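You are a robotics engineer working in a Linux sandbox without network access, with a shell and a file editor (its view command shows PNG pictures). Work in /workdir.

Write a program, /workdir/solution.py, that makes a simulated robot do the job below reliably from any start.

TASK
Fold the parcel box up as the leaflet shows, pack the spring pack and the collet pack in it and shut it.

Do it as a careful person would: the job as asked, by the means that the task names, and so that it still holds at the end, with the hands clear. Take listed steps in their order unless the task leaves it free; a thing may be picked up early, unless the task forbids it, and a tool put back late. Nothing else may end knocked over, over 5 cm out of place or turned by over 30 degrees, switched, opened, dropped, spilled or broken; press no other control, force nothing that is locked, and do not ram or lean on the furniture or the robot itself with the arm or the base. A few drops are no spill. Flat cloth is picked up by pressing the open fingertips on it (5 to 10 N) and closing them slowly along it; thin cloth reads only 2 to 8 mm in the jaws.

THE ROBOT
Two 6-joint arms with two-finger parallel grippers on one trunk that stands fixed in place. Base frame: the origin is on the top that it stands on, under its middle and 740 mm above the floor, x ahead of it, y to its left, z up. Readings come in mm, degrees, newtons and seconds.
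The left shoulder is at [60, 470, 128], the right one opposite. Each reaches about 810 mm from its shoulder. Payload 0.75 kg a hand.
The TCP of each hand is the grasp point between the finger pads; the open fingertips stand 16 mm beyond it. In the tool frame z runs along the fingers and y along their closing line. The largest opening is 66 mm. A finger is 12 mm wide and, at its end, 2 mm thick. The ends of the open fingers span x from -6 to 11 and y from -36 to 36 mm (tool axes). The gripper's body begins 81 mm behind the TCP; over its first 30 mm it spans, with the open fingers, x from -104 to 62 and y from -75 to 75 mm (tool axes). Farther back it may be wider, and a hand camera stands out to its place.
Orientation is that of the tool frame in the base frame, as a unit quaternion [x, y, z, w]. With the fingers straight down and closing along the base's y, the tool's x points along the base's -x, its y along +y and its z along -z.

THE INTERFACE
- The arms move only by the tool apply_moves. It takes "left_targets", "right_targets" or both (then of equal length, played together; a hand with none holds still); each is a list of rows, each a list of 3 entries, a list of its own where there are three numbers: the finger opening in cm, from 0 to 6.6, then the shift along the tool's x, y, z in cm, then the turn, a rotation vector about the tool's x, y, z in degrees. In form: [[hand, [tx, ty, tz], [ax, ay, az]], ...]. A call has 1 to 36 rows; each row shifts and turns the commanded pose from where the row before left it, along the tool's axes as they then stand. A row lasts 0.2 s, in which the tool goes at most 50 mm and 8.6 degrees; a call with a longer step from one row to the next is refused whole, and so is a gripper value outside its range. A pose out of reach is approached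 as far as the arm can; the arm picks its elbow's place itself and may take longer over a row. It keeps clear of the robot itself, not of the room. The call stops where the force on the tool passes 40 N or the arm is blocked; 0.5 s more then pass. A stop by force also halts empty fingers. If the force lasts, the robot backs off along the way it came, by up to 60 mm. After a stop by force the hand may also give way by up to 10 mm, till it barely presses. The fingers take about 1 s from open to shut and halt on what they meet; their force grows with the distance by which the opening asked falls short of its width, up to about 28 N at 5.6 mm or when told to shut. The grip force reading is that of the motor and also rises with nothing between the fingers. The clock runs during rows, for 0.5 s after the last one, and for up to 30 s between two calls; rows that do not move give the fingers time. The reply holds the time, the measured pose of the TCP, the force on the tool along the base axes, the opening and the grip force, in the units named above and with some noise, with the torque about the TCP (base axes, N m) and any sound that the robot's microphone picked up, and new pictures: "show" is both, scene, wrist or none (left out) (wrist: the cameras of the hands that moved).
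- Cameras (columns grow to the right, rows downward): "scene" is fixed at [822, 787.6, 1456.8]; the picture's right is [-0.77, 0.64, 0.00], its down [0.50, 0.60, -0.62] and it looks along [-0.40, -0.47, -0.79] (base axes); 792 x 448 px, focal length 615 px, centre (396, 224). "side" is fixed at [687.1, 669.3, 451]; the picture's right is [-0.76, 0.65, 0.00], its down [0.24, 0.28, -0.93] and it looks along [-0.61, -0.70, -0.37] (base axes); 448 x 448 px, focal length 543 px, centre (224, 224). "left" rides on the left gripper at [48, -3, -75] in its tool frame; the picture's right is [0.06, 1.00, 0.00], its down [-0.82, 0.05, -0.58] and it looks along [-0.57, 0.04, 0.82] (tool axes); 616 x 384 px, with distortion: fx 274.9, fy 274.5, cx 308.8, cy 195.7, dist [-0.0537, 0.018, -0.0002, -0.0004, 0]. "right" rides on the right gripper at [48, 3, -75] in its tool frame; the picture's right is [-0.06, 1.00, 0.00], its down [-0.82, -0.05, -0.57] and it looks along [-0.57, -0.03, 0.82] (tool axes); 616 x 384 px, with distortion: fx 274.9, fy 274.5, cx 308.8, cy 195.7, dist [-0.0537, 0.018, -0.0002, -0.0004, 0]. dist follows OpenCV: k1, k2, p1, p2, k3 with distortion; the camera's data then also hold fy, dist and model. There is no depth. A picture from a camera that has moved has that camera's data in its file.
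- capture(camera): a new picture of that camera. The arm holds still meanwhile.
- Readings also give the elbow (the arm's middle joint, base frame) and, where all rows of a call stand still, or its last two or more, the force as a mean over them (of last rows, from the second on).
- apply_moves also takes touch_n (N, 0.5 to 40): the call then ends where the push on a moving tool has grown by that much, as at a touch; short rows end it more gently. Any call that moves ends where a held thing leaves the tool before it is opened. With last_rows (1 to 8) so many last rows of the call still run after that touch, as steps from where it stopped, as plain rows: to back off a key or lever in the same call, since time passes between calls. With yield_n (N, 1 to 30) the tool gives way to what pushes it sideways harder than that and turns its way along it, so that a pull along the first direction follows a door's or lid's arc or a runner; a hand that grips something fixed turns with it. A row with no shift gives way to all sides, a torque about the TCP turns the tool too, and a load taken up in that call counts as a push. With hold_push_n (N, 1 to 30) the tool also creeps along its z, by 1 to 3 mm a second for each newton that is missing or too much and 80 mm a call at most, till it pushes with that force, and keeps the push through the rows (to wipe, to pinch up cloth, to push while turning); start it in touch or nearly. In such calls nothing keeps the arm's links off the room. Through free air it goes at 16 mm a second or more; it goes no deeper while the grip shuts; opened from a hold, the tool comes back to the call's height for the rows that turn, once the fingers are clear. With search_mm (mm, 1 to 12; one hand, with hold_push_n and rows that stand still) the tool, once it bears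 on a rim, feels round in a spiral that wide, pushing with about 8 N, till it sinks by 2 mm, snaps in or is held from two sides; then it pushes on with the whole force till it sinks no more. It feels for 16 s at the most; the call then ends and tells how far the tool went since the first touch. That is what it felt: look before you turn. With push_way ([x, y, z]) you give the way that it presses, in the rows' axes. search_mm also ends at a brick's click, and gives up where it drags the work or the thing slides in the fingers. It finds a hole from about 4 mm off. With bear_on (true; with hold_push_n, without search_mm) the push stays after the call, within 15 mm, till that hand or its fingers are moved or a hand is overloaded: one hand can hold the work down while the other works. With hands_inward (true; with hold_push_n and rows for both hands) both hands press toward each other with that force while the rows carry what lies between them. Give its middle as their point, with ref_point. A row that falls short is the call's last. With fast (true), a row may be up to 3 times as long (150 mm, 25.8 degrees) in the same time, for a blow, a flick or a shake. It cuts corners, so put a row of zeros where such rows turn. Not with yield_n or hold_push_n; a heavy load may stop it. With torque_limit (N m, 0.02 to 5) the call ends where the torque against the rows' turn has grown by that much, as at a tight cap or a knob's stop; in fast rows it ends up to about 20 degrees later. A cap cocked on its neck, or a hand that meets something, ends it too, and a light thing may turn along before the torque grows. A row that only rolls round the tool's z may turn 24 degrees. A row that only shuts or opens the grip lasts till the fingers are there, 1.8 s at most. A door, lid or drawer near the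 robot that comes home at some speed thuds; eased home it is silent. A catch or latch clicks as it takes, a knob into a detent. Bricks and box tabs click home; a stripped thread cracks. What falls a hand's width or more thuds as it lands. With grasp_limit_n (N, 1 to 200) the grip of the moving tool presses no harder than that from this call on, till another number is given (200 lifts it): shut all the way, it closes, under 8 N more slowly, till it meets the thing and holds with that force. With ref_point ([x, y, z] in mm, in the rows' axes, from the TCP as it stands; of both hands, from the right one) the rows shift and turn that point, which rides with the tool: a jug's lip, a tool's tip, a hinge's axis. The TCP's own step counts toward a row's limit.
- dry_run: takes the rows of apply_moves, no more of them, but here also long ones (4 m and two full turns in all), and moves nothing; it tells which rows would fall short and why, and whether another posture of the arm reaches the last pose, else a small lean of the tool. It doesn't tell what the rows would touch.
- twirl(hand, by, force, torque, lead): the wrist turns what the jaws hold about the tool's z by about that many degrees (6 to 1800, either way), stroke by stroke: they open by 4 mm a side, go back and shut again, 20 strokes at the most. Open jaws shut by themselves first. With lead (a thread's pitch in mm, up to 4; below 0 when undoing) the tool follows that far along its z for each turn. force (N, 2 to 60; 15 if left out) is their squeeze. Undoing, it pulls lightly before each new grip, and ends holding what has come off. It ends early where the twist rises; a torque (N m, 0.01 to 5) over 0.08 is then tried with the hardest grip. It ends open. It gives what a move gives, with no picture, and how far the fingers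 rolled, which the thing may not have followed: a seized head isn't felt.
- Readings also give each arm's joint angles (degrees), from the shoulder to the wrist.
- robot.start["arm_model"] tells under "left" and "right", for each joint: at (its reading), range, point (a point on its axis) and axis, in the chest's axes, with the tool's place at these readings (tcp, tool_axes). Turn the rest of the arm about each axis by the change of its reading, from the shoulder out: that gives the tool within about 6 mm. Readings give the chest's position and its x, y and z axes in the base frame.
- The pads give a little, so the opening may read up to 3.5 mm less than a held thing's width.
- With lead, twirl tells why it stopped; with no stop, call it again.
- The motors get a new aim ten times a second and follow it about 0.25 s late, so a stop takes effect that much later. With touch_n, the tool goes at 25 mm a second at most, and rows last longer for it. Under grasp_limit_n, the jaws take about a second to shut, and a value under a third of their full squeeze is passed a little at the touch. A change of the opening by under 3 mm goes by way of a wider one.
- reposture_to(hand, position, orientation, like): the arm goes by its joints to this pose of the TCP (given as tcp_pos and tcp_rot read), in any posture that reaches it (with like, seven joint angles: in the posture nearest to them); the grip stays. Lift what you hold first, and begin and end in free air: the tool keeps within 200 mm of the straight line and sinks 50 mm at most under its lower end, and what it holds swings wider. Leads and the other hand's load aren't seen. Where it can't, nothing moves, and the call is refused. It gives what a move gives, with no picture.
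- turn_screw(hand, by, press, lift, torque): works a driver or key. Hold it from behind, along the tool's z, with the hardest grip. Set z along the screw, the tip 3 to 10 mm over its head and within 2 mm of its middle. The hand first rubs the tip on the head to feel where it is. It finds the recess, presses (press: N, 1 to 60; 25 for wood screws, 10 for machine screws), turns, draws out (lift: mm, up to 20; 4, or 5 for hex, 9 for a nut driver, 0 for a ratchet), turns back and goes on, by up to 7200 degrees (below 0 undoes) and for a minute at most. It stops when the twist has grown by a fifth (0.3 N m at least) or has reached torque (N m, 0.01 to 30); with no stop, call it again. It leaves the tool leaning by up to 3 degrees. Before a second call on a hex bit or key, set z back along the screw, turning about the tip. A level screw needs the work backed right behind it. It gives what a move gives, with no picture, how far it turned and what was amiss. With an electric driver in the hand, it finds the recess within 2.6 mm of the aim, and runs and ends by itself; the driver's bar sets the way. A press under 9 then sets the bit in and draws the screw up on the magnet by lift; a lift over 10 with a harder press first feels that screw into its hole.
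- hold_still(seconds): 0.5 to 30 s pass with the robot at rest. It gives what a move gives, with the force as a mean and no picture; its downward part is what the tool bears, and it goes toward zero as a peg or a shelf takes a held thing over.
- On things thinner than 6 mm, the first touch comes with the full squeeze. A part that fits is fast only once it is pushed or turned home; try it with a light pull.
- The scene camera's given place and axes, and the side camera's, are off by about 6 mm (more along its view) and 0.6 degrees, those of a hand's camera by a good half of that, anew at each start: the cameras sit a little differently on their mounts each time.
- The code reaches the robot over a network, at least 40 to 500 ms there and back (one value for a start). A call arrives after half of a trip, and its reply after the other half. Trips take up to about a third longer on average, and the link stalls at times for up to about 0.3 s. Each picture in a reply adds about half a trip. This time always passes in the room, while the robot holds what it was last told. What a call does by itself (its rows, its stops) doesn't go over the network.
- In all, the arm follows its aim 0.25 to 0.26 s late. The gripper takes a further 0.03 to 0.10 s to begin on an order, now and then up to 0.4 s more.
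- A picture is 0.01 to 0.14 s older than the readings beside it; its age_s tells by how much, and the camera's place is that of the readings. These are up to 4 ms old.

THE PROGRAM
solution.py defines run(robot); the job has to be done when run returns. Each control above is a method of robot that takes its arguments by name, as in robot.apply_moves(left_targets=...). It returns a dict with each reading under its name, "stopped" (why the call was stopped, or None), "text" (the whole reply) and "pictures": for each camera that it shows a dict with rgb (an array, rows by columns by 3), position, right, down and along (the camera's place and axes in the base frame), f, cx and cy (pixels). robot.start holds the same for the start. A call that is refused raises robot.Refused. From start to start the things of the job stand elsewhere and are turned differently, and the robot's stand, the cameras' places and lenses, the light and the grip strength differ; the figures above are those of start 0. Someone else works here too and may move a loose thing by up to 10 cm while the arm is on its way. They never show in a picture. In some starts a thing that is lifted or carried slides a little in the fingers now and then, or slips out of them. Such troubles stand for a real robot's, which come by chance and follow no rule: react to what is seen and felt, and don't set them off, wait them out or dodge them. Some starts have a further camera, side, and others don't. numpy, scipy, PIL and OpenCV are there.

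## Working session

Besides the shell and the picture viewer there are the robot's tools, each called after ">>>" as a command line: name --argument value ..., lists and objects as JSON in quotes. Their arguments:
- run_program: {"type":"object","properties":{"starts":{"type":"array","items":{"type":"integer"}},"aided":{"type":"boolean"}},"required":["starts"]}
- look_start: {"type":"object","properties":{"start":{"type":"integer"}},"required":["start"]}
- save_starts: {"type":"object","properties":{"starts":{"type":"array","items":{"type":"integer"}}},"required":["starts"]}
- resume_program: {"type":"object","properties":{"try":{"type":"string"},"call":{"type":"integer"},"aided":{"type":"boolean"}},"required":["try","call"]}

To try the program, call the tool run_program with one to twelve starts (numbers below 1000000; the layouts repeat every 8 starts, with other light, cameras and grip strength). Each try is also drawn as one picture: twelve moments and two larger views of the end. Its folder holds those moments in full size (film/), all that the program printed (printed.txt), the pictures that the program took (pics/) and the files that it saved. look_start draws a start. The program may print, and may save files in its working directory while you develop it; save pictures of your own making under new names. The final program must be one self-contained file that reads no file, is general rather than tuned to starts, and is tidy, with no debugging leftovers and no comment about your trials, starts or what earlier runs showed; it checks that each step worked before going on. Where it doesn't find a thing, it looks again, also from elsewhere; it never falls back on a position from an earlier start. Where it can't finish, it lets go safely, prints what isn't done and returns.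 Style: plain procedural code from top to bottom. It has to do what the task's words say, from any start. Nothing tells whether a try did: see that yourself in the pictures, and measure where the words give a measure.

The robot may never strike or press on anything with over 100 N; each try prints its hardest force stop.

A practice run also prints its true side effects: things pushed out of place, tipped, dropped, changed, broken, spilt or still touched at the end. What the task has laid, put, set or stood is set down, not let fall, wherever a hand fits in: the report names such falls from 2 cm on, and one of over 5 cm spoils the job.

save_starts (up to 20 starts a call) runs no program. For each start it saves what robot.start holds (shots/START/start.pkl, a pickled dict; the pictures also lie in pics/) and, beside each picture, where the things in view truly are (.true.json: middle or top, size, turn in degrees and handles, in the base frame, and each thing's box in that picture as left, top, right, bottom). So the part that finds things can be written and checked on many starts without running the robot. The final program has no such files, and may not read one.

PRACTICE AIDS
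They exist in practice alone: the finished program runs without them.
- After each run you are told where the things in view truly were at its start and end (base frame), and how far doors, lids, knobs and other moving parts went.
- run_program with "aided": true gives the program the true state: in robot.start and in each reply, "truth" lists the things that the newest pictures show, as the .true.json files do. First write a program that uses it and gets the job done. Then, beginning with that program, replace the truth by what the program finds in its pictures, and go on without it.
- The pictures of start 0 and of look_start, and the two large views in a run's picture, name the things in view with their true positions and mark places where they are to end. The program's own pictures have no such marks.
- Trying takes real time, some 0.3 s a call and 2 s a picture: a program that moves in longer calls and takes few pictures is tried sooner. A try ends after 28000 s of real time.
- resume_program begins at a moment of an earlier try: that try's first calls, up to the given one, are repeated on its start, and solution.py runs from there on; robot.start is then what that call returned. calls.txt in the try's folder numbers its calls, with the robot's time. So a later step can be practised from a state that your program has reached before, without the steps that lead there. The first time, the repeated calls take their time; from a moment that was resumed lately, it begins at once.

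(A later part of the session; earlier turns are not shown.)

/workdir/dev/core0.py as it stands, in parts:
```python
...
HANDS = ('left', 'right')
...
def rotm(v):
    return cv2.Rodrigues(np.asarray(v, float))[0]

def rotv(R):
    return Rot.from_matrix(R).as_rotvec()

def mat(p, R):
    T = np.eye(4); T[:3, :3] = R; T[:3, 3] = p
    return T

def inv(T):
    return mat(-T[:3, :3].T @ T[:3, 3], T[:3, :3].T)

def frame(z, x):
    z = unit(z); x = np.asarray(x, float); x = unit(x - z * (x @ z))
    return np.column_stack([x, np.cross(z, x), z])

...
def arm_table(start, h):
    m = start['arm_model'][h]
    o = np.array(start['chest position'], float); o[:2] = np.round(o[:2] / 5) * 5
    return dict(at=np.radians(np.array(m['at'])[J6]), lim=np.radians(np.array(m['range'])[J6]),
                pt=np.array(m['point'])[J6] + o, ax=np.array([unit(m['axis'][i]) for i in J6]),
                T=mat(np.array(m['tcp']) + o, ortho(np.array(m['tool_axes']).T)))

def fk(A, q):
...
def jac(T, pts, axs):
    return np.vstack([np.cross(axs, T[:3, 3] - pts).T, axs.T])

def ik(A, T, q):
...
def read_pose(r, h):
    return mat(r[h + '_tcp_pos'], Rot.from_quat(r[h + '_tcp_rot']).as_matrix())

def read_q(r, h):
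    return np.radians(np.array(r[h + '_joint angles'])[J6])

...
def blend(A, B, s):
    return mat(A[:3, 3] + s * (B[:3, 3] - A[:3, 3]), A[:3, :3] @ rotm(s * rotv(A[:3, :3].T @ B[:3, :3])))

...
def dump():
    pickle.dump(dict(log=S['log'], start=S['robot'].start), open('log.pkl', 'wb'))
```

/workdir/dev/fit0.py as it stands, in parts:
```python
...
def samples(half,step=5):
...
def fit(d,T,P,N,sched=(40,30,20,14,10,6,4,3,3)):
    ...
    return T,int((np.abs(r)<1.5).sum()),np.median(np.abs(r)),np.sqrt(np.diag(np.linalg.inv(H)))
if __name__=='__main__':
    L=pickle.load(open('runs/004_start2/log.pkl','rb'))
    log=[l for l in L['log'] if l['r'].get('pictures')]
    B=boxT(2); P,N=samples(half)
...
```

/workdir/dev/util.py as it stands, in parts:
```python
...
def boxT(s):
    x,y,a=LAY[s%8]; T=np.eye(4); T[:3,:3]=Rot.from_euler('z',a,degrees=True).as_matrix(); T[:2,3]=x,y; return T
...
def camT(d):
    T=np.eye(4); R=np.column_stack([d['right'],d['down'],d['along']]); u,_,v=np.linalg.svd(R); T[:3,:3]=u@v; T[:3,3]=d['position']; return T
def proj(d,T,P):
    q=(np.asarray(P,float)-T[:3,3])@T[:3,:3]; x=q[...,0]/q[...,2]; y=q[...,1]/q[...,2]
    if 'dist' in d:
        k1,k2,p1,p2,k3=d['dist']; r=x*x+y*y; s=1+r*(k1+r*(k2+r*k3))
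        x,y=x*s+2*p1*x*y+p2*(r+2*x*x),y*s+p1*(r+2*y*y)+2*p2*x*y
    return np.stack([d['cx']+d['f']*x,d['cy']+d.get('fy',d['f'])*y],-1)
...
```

View /workdir/blank_avg.png

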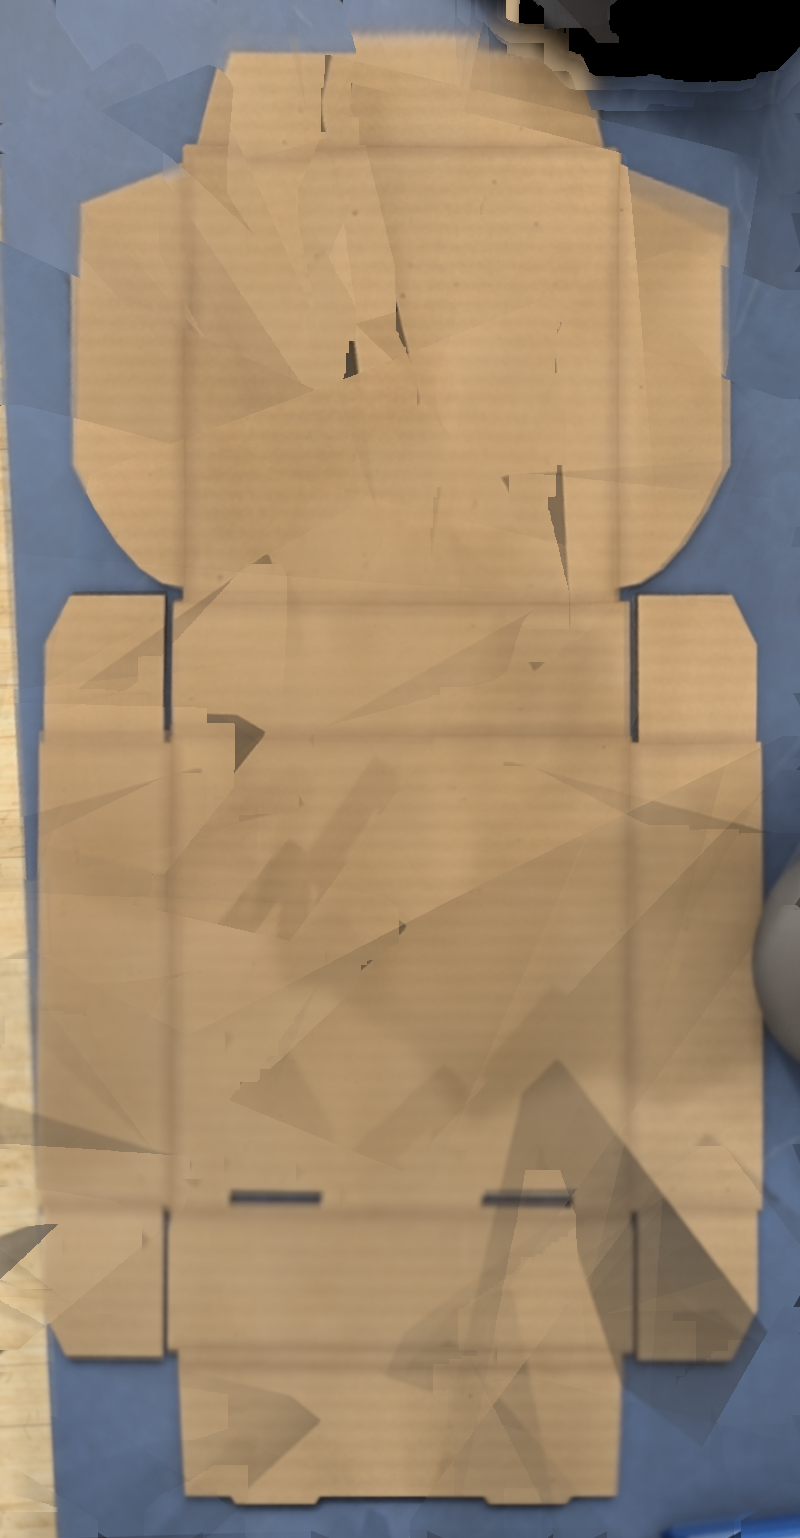

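```bash
cd /workdir; cat > dev/fit1.py <<'E'
import sys; sys.path.insert(0,'dev')
from fit0 import *
from scipy.optimize import least_squares
half=[(0,-208.8),(33,-208.8),(35,-211.7),(66,-211.7),(68,-208.8),(86.8,-208.8),(88.8,-152),(94.5,-152),(132.8,-152),(142.5,-133),(142.5,-93),(145,-93),(145,93),(142.5,93),(142.5,133),(132.8,152),(94.5,152),(88,155),(100,158),(116,176),(131,204),(131,308),(88,325),(87,332.6),(81,332.6),(68.5,376.6),(0,376.6)]
def edges(half):
    E=[(a,b) for a,b in zip(half,half[1:]) if a!=(94.5,152) and a!=(88.8,-152)]
    E+=[((88.8,-160),(88.8,-150))][:0]
    return E
def samples2(E,step=4):
    P=[];N=[];I=[];U=[]
    for i,(a,b) in enumerate(E):
        a=np.array(a,float);b=np.array(b,float);L=np.linalg.norm(b-a)
        if L<12: continue
        for s in np.linspace(3,L-3,int(L/step)):
            p=a+(b-a)*s/L;n=np.array([(b-a)[1],-(b-a)[0]])/L
            P+=[[p[0],p[1],3],[-p[0],p[1],3]];N+=[[n[0],n[1],0],[-n[0],n[1],0]];I+=[i,i];U+=[s/L]*2
    return np.array(P),np.array(N),np.array(I),np.array(U)
def measure(d,T,P,N,w=4):
    rgb=d['rgb'].astype(np.float32)
    F=gaussian_filter(rgb[...,0]-.5*rgb[...,2],.6); V=rgb.sum(2)
    dark=cv2.dilate(cv2.morphologyEx((V<130).astype(np.uint8),cv2.MORPH_OPEN,np.ones((9,9))),np.ones((15,15)))
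    q=(P-T[:3,3])@T[:3,:3]
    idx=np.where((q[:,2]>40)&(np.hypot(q[:,0],q[:,1])<1.6*q[:,2]))[0]
    p=P[idx];n=N[idx]
    uv=proj(d,T,p); t=proj(d,T,p+np.cross(n,[0,0,1]))-uv; t/=np.linalg.norm(t,axis=1)[:,None]
    nn=np.stack([t[:,1],-t[:,0]],1); nn*=np.sign(((proj(d,T,p+n)-uv)*nn).sum(1))[:,None]
    s=np.arange(-w,w+.1,.5); xy=uv[:,None]+s[None,:,None]*nn[:,None]
    f=map_coordinates(F,[xy[...,1],xy[...,0]],order=1,cval=np.nan)
    g=np.nan_to_num(f[:,:-2]-f[:,2:]); k=np.clip(g.argmax(1),1,g.shape[1]-2); i=np.arange(len(k))
    den=g[i,k-1]-2*g[i,k]+g[i,k+1]
    off=s[1:-1][k]+np.clip(.25*(g[i,k-1]-g[i,k+1])/np.where(den<-1e-6,den,-1e6),-.5,.5)
    good=(g[i,k]>14)&(map_coordinates(dark,[uv[:,1],uv[:,0]],order=0,cval=1)==0)
    return idx[good],(uv+off[:,None]*nn)[good],nn[good]
E=edges(half)+[((94.5,-95),(94.5,-150)),((94.5,150),(94.5,95)),((91.5,-148),(91.5,-98)),((91.5,98),(91.5,148)),((33,-87),(69,-87)),((69,-92),(33,-92))]
P,N,I,U=samples2(E)
def views(run,start):
    L=pickle.load(open(run+'/log.pkl','rb'))
    B=boxT(start); P0,N0=samples(half); V=[]
    prev={h:read_q(L['start'],h) for h in HANDS}
    for l in L['log']:
        h=l['h']; q=read_q(l['r'],h); dq=q-prev[h]; prev[h]=q
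        if not l['r'].get('pictures'): continue
        d=l['r']['pictures'][h]; T0=inv(B)@camT(d)
        T,n,m,sd=fit(d,T0,P0,N0)
        if n>40 and m<1: V.append(dict(h=h,d=d,T=T,T0=T0,q=q,dq=dq,tcp=inv(B)@read_pose(l['r'],h),cmd=inv(B)@l['cmd'][h]))
    return V,L['start'],B
if __name__=='__main__':
    V,start,B=views('runs/004_start2',2)
    nE=len(E); e=np.zeros((nE,2))
    for rep in range(4):
        Pc=P+N*(e[I,0]*(1-U)+e[I,1]*U)[:,None]
        H=np.eye(2*nE)/1.5**2; g=e.ravel()/1.5**2; st=[]
        for v in V:
            idx,tg,nn=measure(v['d'],v['T'],Pc,N,4 if rep<2 else 2.5)
            def res(x,p): return ((proj(v['d'],v['T']@mat(x[:3],rotm(x[3:])),p)-tg)*nn).sum(1)
            z=np.zeros(6); r=res(z,Pc[idx]); h=np.array([.1]*3+[1e-3]*3)
            J=np.stack([(res(np.eye(6)[j]*h[j],Pc[idx])-r)/h[j] for j in range(6)],1)
            dn=(res(z,Pc[idx]+.1*N[idx])-r)/.1; K=np.zeros((len(idx),2*nE)); K[np.arange(len(idx)),2*I[idx]]=dn*(1-U[idx]); K[np.arange(len(idx)),2*I[idx]+1]=dn*U[idx]
            W=1/(1+(r/.6)**2)/.5**2
            A=J.T@(J*W[:,None])+np.diag(1/np.array([10,10,10,.1,.1,.1])**2); C=J.T@(K*W[:,None]); Ai=np.linalg.inv(A)
            H+=K.T@(K*W[:,None])-C.T@Ai@C; g+=K.T@(W*r)-C.T@Ai@(J.T@(W*r)); st.append((Ai,C,J.T@(W*r))); v['H']=A; v['rms']=np.median(np.abs(r))
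        de=-np.linalg.solve(H,g); e+=de.reshape(-1,2)
        for v,(Ai,C,b) in zip(V,st):
            x=-Ai@(b+C@de); v['T']=v['T']@mat(x[:3],rotm(x[3:]))
        print(np.median([v['rms'] for v in V]))
    for i,(a,b) in enumerate(E):
        a=np.array(a,float);b=np.array(b,float);n=np.array([(b-a)[1],-(b-a)[0]])/np.linalg.norm(b-a)
        if i in I: print((a+n*e[i,0]).round(1),(b+n*e[i,1]).round(1))
    for v in V: v.pop('d')
    pickle.dump((V,start,B),open('cal2.pkl','wb'))
E
python3 dev/fit1.py
cat > dev/fit2.py <<'E'
import sys; sys.path.insert(0,'dev')
from core0 import *
np.set_printoptions(suppress=True,linewidth=200)
V,start,B=pickle.load(open('cal2.pkl','rb'))
for h in HANDS:
    A=arm_table(start,h)
    print(h)
    for v in V:
        if v['h']!=h: continue
        sd=np.sqrt(np.diag(np.linalg.inv(v['H'])))
        if sd[:3].max()>.7: continue
        M=inv(v['tcp'])@v['T0']; tcp=B@v['T']@inv(M); rd=B@v['tcp']
        F,pts,axs=fk(A,v['q'])
        e=np.r_[tcp[:3,3]-rd[:3,3],rotv(tcp[:3,:3]@rd[:3,:3].T)]
        print(np.degrees(v['q']).round(0),'fk-rd',(F[:3,3]-rd[:3,3]).round(1),'err',e[:3].round(1),np.degrees(e[3:]).round(1),'dq',np.degrees(np.linalg.solve(jac(F,pts,axs),e)).round(1))
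    print(M.round(4))
E
python3 dev/fit2.py
```

```text
0.36143857985734285
0.11157818883659157
0.09940078295766988
0.09845710545778125
[   0.  -207.7] [  33.  -207.8]
[  35.  -210.7] [  66.  -210.7]
[  68.  -207.7] [  86.8 -207.7]
[  85.8 -208.8] [  88.8 -152. ]
[  94.5 -153.6] [ 132.8 -153.6]
[ 133.  -152.1] [ 142.6 -133. ]
[ 142.5 -133. ] [142.1 -93. ]
[144.1 -93. ] [144.2  93. ]
[142.2  93. ] [142.4 133. ]
[142.2 132.8] [132.6 151.9]
[132.8 152.5] [ 94.5 152.5]
[ 88.  155.1] [ 99.8 158.7]
[ 99.7 158.2] [116.5 175.6]
[116.3 175.8] [131.7 203.6]
[131.8 204. ] [131.7 308. ]
[131.  308.1] [ 87.9 324.8]
[ 82.  332.9] [ 70.2 377.1]
[ 68.5 376.5] [  0.  376.3]
[ 94.8 -95. ] [  95. -150.]
[ 94.7 150. ] [94.6 95. ]
[  92.6 -148. ] [ 92.4 -98. ]
[91.2 98. ] [ 91.3 148. ]
[ 33.  -88.3] [ 69.  -88.3]
[ 69.  -92.6] [ 33.  -92.6]
left
[ 50.  39.  51.  27. 110.  13.] fk-rd [0.1 0.4 0.1] err [ 1.8  2.  -4.4] [2.2 0.2 1.3] dq [-0.1  0.9 -0.7 -0.6  0.9  2. ]
[ 67.  15.  83.  24.  73. 118.] fk-rd [-0.5 -0.2 -0.1] err [ 0.2  4.6 -5.3] [1.4 0.5 1.5] dq [-0.1 -0.2  1.1 -0.4 -0.   1.6]
[63. 12. 99. 32. 79. 86.] fk-rd [0.  0.2 0. ] err [ 0.9  5.  -4. ] [2.  0.4 1.2] dq [-0.3  0.2  0.6 -0.5  0.4  1.6]
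[ 83.  47.  29. -19. 107. -12.] fk-rd [-0.1 -0.2  0. ] err [ 4.8  0.8 -2.9] [ 0.5 -0.6  2.3] dq [-0.3  1.6 -2.3 -0.7  1.6  1.4]
[ 42.  12.  88.  13.  96. -63.] fk-rd [0.4 0.  0.3] err [ 0.6 -0.8 -3.2] [1.8 0.2 1.7] dq [ 0.4  0.9 -0.6 -0.6  0.5  2.4]
[ 46.  11.  84.  20.  84. -64.] fk-rd [ 0.6 -0.3  0.3] err [ 0.5 -1.2 -3.2] [1.6 0.6 1.6] dq [ 0.4  0.9 -0.8 -0.7  0.7  2.4]
[ 44.  -8. 110.  24.  72. -33.] fk-rd [ 0.4 -0.2  0.2] err [ 1.7 -0.9 -3.6] [1.4 1.  1.5] dq [ 0.2  1.1 -0.7 -0.7  0.5  2.3]
[ 70.  13. 103.  32.  45.  22.] fk-rd [-0.2 -0.2  0.1] err [ 2.6  1.2 -5.2] [1.4 1.2 1.1] dq [-0.5  0.9 -0.5 -0.2  1.   1.4]
[ 67. -10. 129. -19.  40. -40.] fk-rd [ 0.3  0.6 -0.1] err [ 3.7 -0.8 -3. ] [0.4 0.3 1.9] dq [-0.2  1.2 -0.7 -0.7  0.5  2.2]
[ 45.   2. 109.  30.  66.  79.] fk-rd [-0.1  0.1  0.8] err [-0.4  2.8 -4.8] [1.2 1.2 1.3] dq [-0.2  0.4  0.3 -0.3  0.3  1.6]
[ 55. -17. 116.  14.  81. -16.] fk-rd [ 0.  -0.2  0.6] err [ 3.2  0.2 -3.7] [1.6 0.4 1.8] dq [-0.1  1.1 -0.4 -0.6  0.3  1.8]
[ 54.  -3. 133.  33.  35. -18.] fk-rd [ 0.3  0.1 -0. ] err [ 2.3 -0.3 -3.8] [0.9 1.4 1.2] dq [-0.5  1.3 -0.8 -0.2  0.8  1.4]
[75. 27. 66.  7. 92. 52.] fk-rd [-0.1 -0.2 -0.1] err [ 5.1  3.8 -4.1] [ 1.4 -0.2  1.9] dq [-0.5  0.3  0.3 -0.4  0.5  1.4]
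[ 47.  18.  81.  11.  94. -50.] fk-rd [-0.2 -0.3  0.1] err [ 1.2 -0.4 -3.2] [1.8 0.  1.7] dq [ 0.3  1.  -0.8 -0.7  0.7  2.3]
[ 35.  14. 115.  55.  66.  57.] fk-rd [0.3 0.2 0.2] err [-2.1  1.  -3.3] [1.2 1.7 0.6] dq [ 0.   0.6 -0.1 -0.3  0.5  1.7]
[ 56.  -6. 110.  34.  64.  61.] fk-rd [0.1 0.3 0.3] err [ 1.6  2.4 -5.9] [1.4 1.3 1.1] dq [-0.4  0.6  0.2 -0.1  0.5  1.2]
[75. 10. 95.  4. 55. 39.] fk-rd [-0.2 -0.1  0.1] err [ 4.6  1.8 -4.5] [1.  0.6 1.7] dq [-0.5  0.7 -0.3 -0.2  0.7  1.4]
[ 67.  -0. 115.  34.  35.  90.] fk-rd [-0.1 -0.2  0.6] err [ 0.3  2.2 -6.2] [1.  1.4 1. ] dq [-0.3  0.5  0.3  0.4  0.3  0.9]
[ 65.   2. 100.  -8.  85. -42.] fk-rd [ 0.2 -0.  -0. ] err [ 3.3  0.4 -3.4] [ 1.  -0.5  2.1] dq [-0.1  1.  -0.4 -0.7  0.5  2. ]
[ 43.  11. 112.  20.  74. -34.] fk-rd [0.1 0.1 0.4] err [ 1.5  0.2 -3.1] [1.9 0.5 1.4] dq [ 0.1  1.1 -0.8 -0.7  0.7  2.3]
[65. 20. 72. 15. 90. 27.] fk-rd [ 0.4  0.1 -0.1] err [ 3.8  2.4 -4.6] [1.6 0.2 1.7] dq [-0.4  0.7 -0.3 -0.5  0.7  1.6]
[72.  8. 97.  9. 67. 25.] fk-rd [ 0.4  0.4 -0.1] err [ 4.4  2.  -4.4] [1.3 0.3 1.8] dq [-0.5  0.7 -0.3 -0.4  0.6  1.5]
[ 69.   3. 110.  -8.  63. -50.] fk-rd [ 0.4 -0.3  0.4] err [ 2.6  0.3 -3.2] [ 0.8 -0.4  2. ] dq [ 0.   0.9 -0.4 -0.9  0.5  2.4]
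[64. 25. 98. 59. 48. 40.] fk-rd [-0.4  0.   0.2] err [-0.2  1.6 -5.2] [1.4 1.5 0.6] dq [-0.2  0.7 -0.3 -0.3  0.9  1.7]
[ 64.   4. 107.  -6.  81. -36.] fk-rd [ 0.2  0.  -0. ] err [ 3.3  0.7 -2.7] [ 1.3 -0.7  1.9] dq [-0.1  1.  -0.6 -0.8  0.6  2.1]
[ 53.  12.  82.  18.  80. -20.] fk-rd [ 0.  -0.1 -0. ] err [ 2.5 -0.1 -3.9] [1.5 0.7 1.6] dq [-0.   1.1 -0.9 -0.6  0.9  2.1]
[ 69.  27.  64.  15.  79. 107.] fk-rd [0.1 0.3 0.4] err [ 1.7  4.8 -5.2] [1.3 0.3 1.7] dq [-0.2 -0.2  1.2 -0.4 -0.1  1.6]
[[  0.0599  -0.8166  -0.574   47.6901]
 [  0.9982   0.0483   0.0354  -2.6089]
 [ -0.0012  -0.5751   0.8181 -74.5524]
 [  0.       0.       0.       1.    ]]
right
[ 68.  -3. 108.   9.  64.  84.] fk-rd [-0.1  0.2  0.4] err [-2.1  1.6  5.3] [ 1.5  2.1 -3.5] dq [-0.6 -0.8  0.2  2.1 -0.3  2.3]
[ 74.  15. 101.  -2.  66. 135.] fk-rd [0.2 0.1 0.3] err [-3.7  2.7  4.2] [ 2.   1.4 -3.7] dq [-0.4 -0.9  0.4  2.1 -0.9  2.5]
[ 76.  -4. 125. -32.  54. -12.] fk-rd [-0.3 -0.1  0.2] err [-4.2  0.8  1.9] [ 2.4  1.3 -3.3] dq [ 0.1 -0.7 -0.   1.6 -0.1  2.9]
[ 76.   4. 107.  -2.  57.  62.] fk-rd [0.1 0.1 0.1] err [-3.4  1.   5. ] [ 1.5  2.  -3.5] dq [-0.3 -0.8  0.1  1.9 -0.2  2.6]
[67. 22. 66. 13. 96. -5.] fk-rd [0.2 0.  0.7] err [-1.1  1.7  5. ] [ 0.7  1.1 -3.1] dq [-0.4 -0.4 -0.1  1.4 -0.3  2.8]
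[63. 32. 74. 23. 94. 96.] fk-rd [ 0.1  0.1 -0.1] err [-1.2  3.3  5.1] [ 0.4  0.9 -3.6] dq [-0.5 -0.7  0.4  2.  -0.8  2.5]
[49. 16. 89. 28. 90. 52.] fk-rd [-0.1 -0.3  0.3] err [0.6 2.2 4.8] [ 0.3  1.3 -3.4] dq [-0.7 -0.5  0.2  1.8 -0.3  2.5]
[ 62.   6. 109. -19.  71. -71.] fk-rd [ 0.4 -0.2  0.1] err [-3.5  2.7  2.2] [ 2.3 -0.2 -3.3] dq [ 0.1 -0.8  0.2  1.2 -0.6  3.2]
[ 42. -12. 129.  33.  68.  24.] fk-rd [-0.1  0.2  0.6] err [1.1 1.8 4.3] [ 0.5  1.5 -3.7] dq [-0.8 -0.6  0.2  1.6 -0.1  2.4]
[ 48.  -6. 131.  54.  59.  26.] fk-rd [0.4 0.4 0.6] err [2.9 0.6 4.7] [ 0.   2.1 -3.5] dq [-0.8 -0.7  0.4  1.6 -0.1  2.4]
[ 58.  37.  47.  26. 104.  47.] fk-rd [-0.1  0.1  0.2] err [-0.3  1.1  5.8] [ 0.4  1.4 -3. ] dq [-0.6 -0.7  0.6  1.8 -0.7  2.6]
[71. 17. 92. 32. 52. 56.] fk-rd [-0.1  0.4  0.5] err [1.  0.3 7.4] [ 0.5  2.6 -3.4] dq [-0.6 -0.9  0.5  1.9 -0.4  2.4]
[ 59.   4. 108. -19.  67. -51.] fk-rd [-0.3  0.4 -0.1] err [-3.   2.2  1.8] [ 2.3  0.2 -3.3] dq [-0.1 -0.6  0.2  1.3 -0.5  3. ]
[ 65.  -5. 125.  20.  57. 115.] fk-rd [-0.5 -0.1 -0. ] err [-1.4  2.6  5.4] [ 1.3  1.7 -4. ] dq [-0.6 -1.   0.4  2.2 -0.6  2.2]
[55. 27. 85. 13. 94. 80.] fk-rd [-0.2  0.   0.2] err [-1.7  3.7  3.4] [ 0.6  0.3 -3.6] dq [-0.5 -0.6  0.3  1.9 -0.6  2.6]
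[ 69.  -7. 128. -31.  32. -30.] fk-rd [-0.1  0.3  0.3] err [-3.1  0.1  3.7] [ 2.5  1.8 -3.2] dq [ 0.2 -0.9  0.2  1.1 -0.2  3.4]
[ 53. -12. 128.  18.  51. -38.] fk-rd [-0.2  0.1  0.2] err [-0.1  1.4  4.7] [ 1.2  1.2 -3.8] dq [-0.3 -0.8  0.1  1.1 -0.3  3.1]
[53. 20. 73. 32. 87. 75.] fk-rd [-0.3  0.3  0.3] err [0.5 0.6 6.1] [ 0.7  1.9 -3.2] dq [-0.7 -0.7  0.6  2.  -0.6  2.4]
[ 80.  10.  88. -23.  85.  -6.] fk-rd [ 0.  -0.2  0. ] err [-3.8  1.1  1.9] [ 2.1  1.  -2.9] dq [-0.1 -0.4 -0.2  1.4 -0.2  2.9]
[60. 24. 79. 35. 61. 88.] fk-rd [-0.8  0.2  0.4] err [ 1.  -0.4  7.1] [ 1.1  2.5 -3.3] dq [-0.6 -1.1  1.2  2.3 -1.   2. ]
[ 71.   9. 105.  -6.  66. -16.] fk-rd [ 0.3 -0.3  0.3] err [-2.8  2.1  3.7] [ 1.5  0.8 -3.6] dq [-0.2 -0.6  0.   1.4 -0.3  2.9]
[ 47.   4. 119.  51.  53. -13.] fk-rd [0.1 0.3 0.1] err [ 2.9 -0.6  5.5] [ 0.2  2.  -3.6] dq [-0.6 -0.8  0.4  1.2 -0.3  2.9]
[ 58.  12.  91.   5.  73. -44.] fk-rd [-0.4  0.1  0.4] err [-1.1  2.   4.4] [ 1.4  0.8 -3.5] dq [-0.3 -0.6  0.2  1.3 -0.5  2.9]
[ 53.   6. 119.  13.  65. -69.] fk-rd [-0.   0.1  0.2] err [0.1 3.4 3.7] [ 0.7 -0.  -3.9] dq [-0.3 -0.7  0.1  1.2 -0.6  2.9]
[ 56.   7. 105.  11.  86. -78.] fk-rd [0.6 0.1 0.2] err [-0.7  3.7  2.9] [ 0.7 -0.1 -3.5] dq [-0.3 -0.5  0.   1.3 -0.7  2.8]
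[[ -0.0592  -0.8171  -0.5735  47.3586]
 [  0.9982  -0.0495  -0.0325   2.9643]
 [ -0.0019  -0.5744   0.8186 -74.4453]
 [  0.       0.       0.       1.    ]]
```

```bash
cd /workdir; cat > dev/fit3.py <<'E'
import sys; sys.path.insert(0,'dev')
from util import *
from core0 import *
from scipy.optimize import least_squares
np.set_printoptions(suppress=True,linewidth=200,precision=2)
V,start,B=pickle.load(open('cal2.pkl','rb'))
def torques(A,q):
    F,pts,axs=fk(A,q)
    ms=[(1,.8,(pts[1]*.3+pts[2]*.7)),(2,.35,(pts[2]*.5+pts[3]*.5)),(3,.4,(pts[3]*.4+pts[4]*.6)),(4,.12,(pts[4]*.4+pts[5]*.6)),(5,.65,(F@[-15,0,-95,1])[:3])]
    return np.array([sum(axs[j]@np.cross(c-pts[j],[0,0,-9.81*m]) for k,m,c in ms if k>=j)/1000 for j in range(6)])
for h in HANDS:
    A=arm_table(start,h); W=[v for v in V if v['h']==h]
    for v in W: v['tau']=torques(A,v['q']); v['F']=fk(A,v['q'])[0]; v['L']=np.linalg.cholesky(np.linalg.inv(np.linalg.inv(v['H'])+np.diag(np.array([.2,.2,.2,1e-3,1e-3,1e-3])**2))).T
    for name,mask in (('off',[1]*6+[0]*24),('off+mount',[1]*12+[0]*18),('+grav',[1]*18+[0]*12),('+dir',[1]*24+[0]*6),('+signtau',[1]*18+[0]*6+[1]*6)):
        mask=np.array(mask)
        def res(x,raw=False):
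            x=x*mask; out=[]
            for v in W:
                dq=np.radians(x[:6]+x[12:18]*v['tau']+x[18:24]*np.sign(v['dq'])+x[24:30]*np.tanh(v['tau']/.03))
                tcp=fk(A,v['q']+dq)[0]@inv(v['F'])@B@v['tcp']; M=inv(v['tcp'])@v['T0']
                C=inv(B)@tcp@M@mat(x[6:9],rotm(np.radians(x[9:12])))
                D=inv(v['T'])@C; e=np.r_[D[:3,3],rotv(D[:3,:3])]
                out.append(e if raw else v['L']@e)
            return np.array(out) if raw else np.r_[np.concatenate(out),x[:6]/2,x[6:9]/3,x[9:12]/.4,x[12:]/2]
        r=least_squares(res,np.zeros(30),loss='soft_l1'); e=res(r.x,True)
        print(h,name,round(r.cost),'mad',np.median(np.abs(e[:,:3]),0),np.degrees(np.median(np.abs(e[:,3:]),0)));print('    ',*[r.x[i:i+6] for i in range(0,30,6) if mask[i]])
    print('tau',np.mean([v['tau'] for v in W],0),np.std([v['tau'] for v in W],0))
for i in (0,1,2,3,8):
    s=pickle.load(open(f'shots/{i}/start.pkl','rb'))
    for h in HANDS:
        d=s['pictures'][h]; M=inv(read_pose(s,h))@camT(d)
        print(i,h,M[:3,3],np.degrees(rotv(M[:3,:3])),d['f'],d['cx'],d['cy'],d['rgb'].shape)
E
python3 dev/fit3.py
python3 - <<'E'
import cv2,numpy as np,pickle
ims=[]
for h in ('left','right'):
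    ims.append(np.hstack([cv2.imread(f'/workdir/shots/{i}/pics/000_{h}.png')[100:200,170:450] for i in (1,2,3,4,7)]))
cv2.imwrite('/workdir/m.png',np.vstack(ims))
E
```

```text
left off 349 mad [1.2  1.21 0.86] [0.09 0.08 0.03]
     [-0.08  0.85 -0.48 -0.6   0.66  1.98]
left off+mount 93 mad [0.41 0.27 0.22] [0.04 0.04 0.03]
     [-0.09  0.29 -0.24 -0.53  0.84  1.92] [ 1.33  0.93  3.61  0.16  0.1  -0.06]
left +grav 83 mad [0.38 0.27 0.22] [0.05 0.05 0.04]
     [-0.08  0.39 -0.74 -0.57  0.8   1.9 ] [ 1.3   1.04  3.4   0.16  0.11 -0.07] [-0.   -0.01  0.15 -0.24 -0.02  0.7 ]
left +dir 80 mad [0.36 0.32 0.16] [0.06 0.05 0.04]
     [-0.08  0.38 -0.71 -0.55  0.79  1.89] [ 1.32  1.05  3.41  0.17  0.11 -0.07] [ 0.   -0.01  0.14 -0.12 -0.02  0.77] [ 0.01 -0.01 -0.    0.04  0.   -0.02]
left +signtau 82 mad [0.39 0.26 0.18] [0.05 0.05 0.04]
     [-0.08  0.19 -0.38 -0.57  0.81  1.9 ] [ 1.3   1.04  3.41  0.17  0.11 -0.07] [-0.   -0.01  0.15 -0.33  0.11  1.5 ] [ 0.    0.19 -0.38  0.02 -0.03 -0.03]
tau [ 0.    5.76  3.51 -0.16  0.05  0.02] [0.   1.37 0.25 0.15 0.15 0.02]
right off 272 mad [0.52 1.23 0.62] [0.28 0.07 0.08]
     [-0.28 -0.7   0.26  1.46 -0.62  2.85]
right off+mount 93 mad [0.25 0.39 0.32] [0.05 0.05 0.04]
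     [-0.26 -0.63  0.51  1.59 -1.09  2.71] [-0.44  1.64 -1.86  0.36 -0.16 -0.02]
right +grav 75 mad [0.27 0.39 0.21] [0.07 0.05 0.03]
     [-0.27 -0.9   0.66  1.61 -1.06  2.72] [-0.44  1.54 -1.56  0.39 -0.14 -0.03] [-0.    0.04 -0.04  0.29  0.05  0.63]
right +dir 74 mad [0.27 0.42 0.23] [0.07 0.05 0.03]
     [-0.27 -0.89  0.64  1.61 -1.06  2.72] [-0.43  1.54 -1.55  0.39 -0.14 -0.03] [ 0.    0.04 -0.04  0.3   0.04  0.7 ] [ 0.    0.01  0.    0.    0.   -0.  ]
right +signtau 75 mad [0.27 0.38 0.2 ] [0.07 0.04 0.03]
     [-0.27 -0.45  0.32  1.61 -1.06  2.71] [-0.43  1.54 -1.56  0.39 -0.14 -0.03] [ 0.    0.04 -0.04  0.28  0.12  0.53] [-0.   -0.45  0.32  0.   -0.01  0.01]
tau [ 0.    5.48  3.41 -0.1   0.01  0.  ] [0.   1.38 0.24 0.18 0.16 0.03]
0 left [ 47.69  -3.   -74.32] [-28.23 -26.5   83.64] 274.9 308.8 195.7 (384, 616, 3)
0 right [ 48.54   3.35 -74.76] [-26.97 -28.49  90.28] 274.9 308.8 195.7 (384, 616, 3)
1 left [ 48.29  -3.2  -74.52] [-28.12 -26.47  83.61] 274.9 308.8 195.7 (384, 616, 3)
1 right [ 46.73   2.89 -73.95] [-26.99 -28.49  90.31] 274.9 308.8 195.7 (384, 616, 3)
2 left [ 47.74  -2.45 -74.53] [-27.96 -26.47  83.52] 274.9 308.8 195.7 (384, 616, 3)
2 right [ 48.74   3.04 -74.82] [-26.87 -28.57  90.26] 274.9 308.8 195.7 (384, 616, 3)
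3 left [ 48.4   -2.3  -74.72] [-28.08 -26.46  83.58] 274.9 308.8 195.7 (384, 616, 3)
3 right [ 48.45   2.55 -74.72] [-26.87 -28.51  90.17] 274.9 308.8 195.7 (384, 616, 3)
8 left [ 47.99  -2.4  -74.62] [-28.02 -26.39  83.61] 274.9 308.8 195.7 (384, 616, 3)
8 right [ 48.74   2.44 -74.62] [-26.81 -28.48  90.3 ] 274.9 308.8 195.7 (384, 616, 3)
```

View /workdir/m.png

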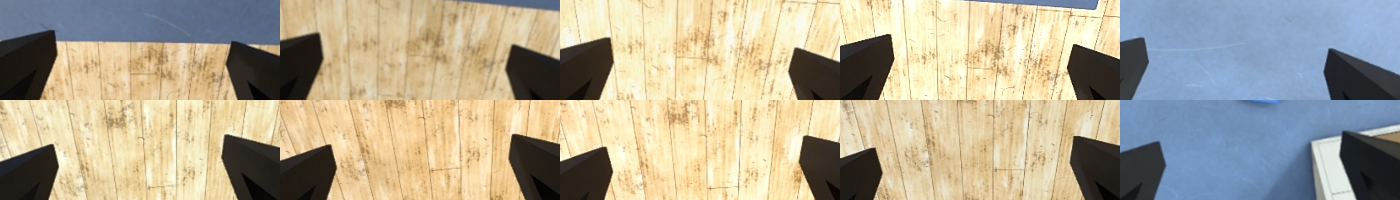

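```bash
cd /workdir; cat > dev/fit4.py <<'E'
import sys; sys.path.insert(0,'dev')
from core0 import *
np.set_printoptions(suppress=True,linewidth=200,precision=2)
def torques(A,q):
    F,pts,axs=fk(A,q)
    ms=[(1,.8,(pts[1]*.3+pts[2]*.7)),(2,.35,(pts[2]*.5+pts[3]*.5)),(3,.4,(pts[3]*.4+pts[4]*.6)),(4,.12,(pts[4]*.4+pts[5]*.6)),(5,.65,(F@[-15,0,-95,1])[:3])]
    return np.array([sum(axs[j]@np.cross(c-pts[j],[0,0,-9.81*m]) for k,m,c in ms if k>=j)/1000 for j in range(6)])
L=pickle.load(open('runs/004_start2/log.pkl','rb'))
for h in HANDS:
    A=arm_table(L['start'],h); prev=read_pose(L['start'],h); R=[]
    for l in L['log']:
        if l['h']!=h: continue
        q=read_q(l['r'],h); qc,_=ik(A,l['cmd'][h],q); qb,_=ik(A,blend(prev,l['cmd'][h],.9),qc); prev=l['cmd'][h]
        qr,_=ik(A,read_pose(l['r'],h),q)
        R.append((np.degrees(qr-qc),np.degrees(qc-qb),torques(A,q)))
    e,v,t=[np.array(x) for x in zip(*R)]
    for j in range(6):
        print(h,j+1)
        for sg in (1,-1):
            k=np.where(v[:,j]*sg>.15)[0]; k=k[np.argsort(t[k,j])]
            print('   ',sg,' '.join(f'{e[i,j]:.1f}' + (f'({t[i,j]:.1f})' if j in(1,4) else '') for i in k))
E
python3 dev/fit4.py
```

```text
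left 1
    1 -0.1 -0.0 -0.0 -0.1 -0.2 -0.0 -0.2 -0.1 -0.1 -0.1 -0.2 -0.1 -0.1 -0.2 -0.2 -0.0 -0.0
    -1 0.1 0.2 0.3 0.4 0.2 -0.0 0.1 -0.0 0.1 -0.1 0.3 0.2
left 2
    1 -0.4(5.3) -0.2(6.1) -0.2(6.2) -0.0(6.2) 1.7(6.5) 0.1(6.9) -0.2(7.0) -0.1(7.0) -0.0(7.5) 0.1(7.6) -0.2(8.2) 0.9(8.9)
    -1 1.2(3.0) 0.7(3.4) 1.2(3.7) 1.2(4.0) 1.3(4.1) 1.3(4.3) 1.7(4.9) 1.6(4.9) 1.7(5.0) 1.6(5.0) 1.7(5.0) 1.7(5.5) 1.9(5.7) 1.6(5.8) 2.0(6.4)
left 3
    1 -0.5 -0.6 -0.4 -0.4 -0.7 -0.6 -0.4 -0.5 -0.5 -0.5 -0.5 -0.2 -0.4 -0.3 -0.5 -0.5
    -1 0.5 0.1 -0.3 -0.6 0.3 0.2 0.2 1.1 -0.0 -0.0 0.2 -0.1 0.5
left 4
    1 -0.4 -0.9 -0.4 -0.7 -0.4 -0.5 -0.6 -0.3 -0.5 -0.3 -0.8 -0.7 -0.3 -0.7
    -1 -0.4 -0.2 -0.5 -0.2 -0.2 -0.5 -0.4 0.1 -0.2 0.3 -0.4 -0.5 -0.0 -0.7 -0.4
left 5
    1 -0.3(-0.2) -0.5(-0.1) -0.3(-0.1) -0.1(-0.1) -0.4(-0.1) -0.1(0.0) 0.1(0.1) -0.6(0.1) -0.4(0.1) 0.0(0.1)
    -1 0.2(-0.3) 0.3(-0.2) 0.4(-0.1) 0.3(-0.0) 0.4(-0.0) 0.1(0.0) 0.4(0.0) 0.0(0.1) 0.2(0.1) 0.4(0.1) 0.2(0.1) 0.4(0.2) 0.3(0.2) 0.3(0.2) 0.2(0.3) 0.0(0.3) 0.6(0.3) 0.3(0.3)
left 6
    1 0.1 -0.2 -0.3 0.1 -0.1 -0.1 0.0 0.0 -0.4 0.2 0.4 0.1
    -1 0.7 0.3 0.3 0.0 0.2 0.5 0.0 0.5 0.1 0.4 0.2 0.3 0.4 0.2 0.6
right 1
    1 0.1 0.2 0.3 0.0 0.1 0.1 -0.1 0.1 0.0 0.1 -0.2 0.2 -0.1 -0.3 0.1 -0.0
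    -1 0.3 0.3 0.2 0.3 0.3 0.3 0.1 0.3 0.3 0.5 0.1 0.2
right 2
    1 -0.1(3.7) -0.4(3.7) -0.2(4.6) -0.2(5.1) -0.2(5.9) 0.1(6.1) 0.2(6.8) -0.1(6.9) -0.4(6.9) 0.1(7.1) 0.2(7.5) 0.1(8.2)
    -1 1.4(3.2) 1.3(3.4) 0.8(3.4) 1.7(3.8) 1.7(4.0) 1.7(4.1) 1.6(4.8) 1.7(4.9) 1.9(5.1) 1.8(5.1) 2.0(5.6) 2.2(6.0) 1.9(6.2) 2.3(6.6) 2.6(7.4) 2.4(7.6)
right 3
    1 -0.4 -0.6 -0.6 -0.4 -0.7 -0.4 -0.2 -0.5 -0.5 -0.4 -0.6 -0.3 -0.4 -0.4 -0.3 -0.2 -0.3 -0.2 -0.9
    -1 0.6 0.5 0.6 0.2 0.3 0.2 0.2 0.3 0.5 0.5
right 4
    1 -1.2 -0.9 -1.2 -0.9 -1.3 -0.9 -1.2 -1.0 -0.9 -0.9 -1.0 -1.0 -1.4 -1.3 -1.4 -1.9
    -1 -1.0 -0.4 -0.8 -0.8 -0.7 -0.7 -0.7 -1.0 -0.9 -0.7 -1.1 -0.7
right 5
    1 -0.7(-0.3) -0.6(-0.2) -0.2(-0.1) -0.2(-0.1) 0.0(-0.0) -0.2(0.0) -0.1(0.0) -0.3(0.1) -0.1(0.1) -0.5(0.2)
    -1 0.3(-0.3) 0.3(-0.2) -0.4(-0.1) -0.2(-0.1) 0.1(-0.1) 0.4(-0.1) 0.1(-0.0) -0.0(-0.0) -0.1(-0.0) 0.5(0.0) 0.4(0.0) 0.3(0.1) 0.5(0.1) 0.7(0.1) 0.2(0.1) 0.2(0.2) 0.1(0.2) 0.4(0.2) 0.7(0.3)
right 6
    1 0.2 0.6 -0.1 0.3 0.3 0.4 0.7 0.5 0.1 0.1 -0.1 0.2
    -1 1.5 0.9 0.5 0.5 0.5 0.3 0.3 0.6 1.0 0.6 0.6 0.4 0.4 0.5 0.2 -0.2
```

```bash
cd /workdir; cat >> dev/fit4.py <<'E'
print('----')
from scipy.optimize import least_squares
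from util import camT
for h in HANDS:
    A=arm_table(L['start'],h); prev=C0=read_pose(L['start'],h); D=[];Ms=[]
    for l in L['log']:
        if l['h']!=h: continue
        q=read_q(l['r'],h); qc,_=ik(A,l['cmd'][h],q); qb,_=ik(A,blend(prev,l['cmd'][h],.9),qc); prev=l['cmd'][h]
        qr,_=ik(A,read_pose(l['r'],h),q); F,p,a=fk(A,qc)
        D.append((qr,qc,np.degrees(qc-qb),torques(A,q),l['cmd'][h],np.linalg.inv(jac(F,p,a))))
        if l['r'].get('pictures'):
            M=inv(read_pose(l['r'],h))@camT(l['r']['pictures'][h]); Ms.append(np.r_[M[:3,3],np.degrees(rotv(M[:3,:3])),(fk(A,q)[0]-read_pose(l['r'],h))[:3,3]])
    print(np.mean(Ms,0),np.std(Ms,0))
    def res(x):
        G=C0@mat(x[:3],rotm(np.radians(x[3:6])))@inv(C0); o=[]
        for qr,qc,v,t,C,Ji in D:
            T=G@C; dq=Ji@np.r_[T[:3,3]-C[:3,3],rotv(T[:3,:3]@C[:3,:3].T)]
            s=np.clip(v/.15,-1,1)
            e=x[6:12]*t-s*(x[12:18]+x[18:24]*np.abs(t))
            o.append((np.degrees(qr-qc-dq)-e)*(np.abs(v)>.15))
        return np.r_[np.concatenate(o)/.15,x[:3]/3,x[3:]/1]
    r=least_squares(res,np.zeros(24),loss='soft_l1'); print(h,r.x.reshape(4,6),np.std(r.fun[:-24].reshape(-1,6),0)*.15)
    print('start',C0[:3,3],np.degrees(rotv(C0[:3,:3].T@frame([0,0,-1],[-1,0,0]))))
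E
python3 dev/fit4.py | sed -n '/----/,$p'
```

```text
----
[ 47.99  -2.58 -74.68 -28.04 -26.45  83.6    0.1    0.01   0.16] [0.36 0.2  0.17 0.05 0.09 0.05 0.27 0.23 0.24]
left [[ 0.32 -0.09 -2.31  0.23 -0.55 -0.06]
 [ 0.    0.17  0.07  0.45  0.24 -0.07]
 [ 0.14  0.37  0.41  0.17  0.29  0.17]
 [-0.    0.11 -0.01 -0.28  0.04  0.02]] [0.09 0.36 0.2  0.16 0.17 0.19]
start [280.8 310.8 330.3] [ 0.34 -0.34 -0.11]
[ 48.15   3.09 -74.5  -26.88 -28.49  90.2   -0.05   0.07   0.26] [0.5  0.39 0.26 0.08 0.06 0.04 0.28 0.22 0.2 ]
right [[-0.91  0.53 -5.18  0.01 -1.    0.  ]
 [-0.    0.19  0.09  0.27  0.69 -0.8 ]
 [ 0.14  0.54  0.86  0.16  0.17  0.11]
 [-0.    0.09 -0.12 -0.13  0.65 -0.21]] [0.08 0.14 0.15 0.13 0.15 0.2 ]
start [ 396.1 -470.3  204.8] [-0.11 -0.57  0.23]
```

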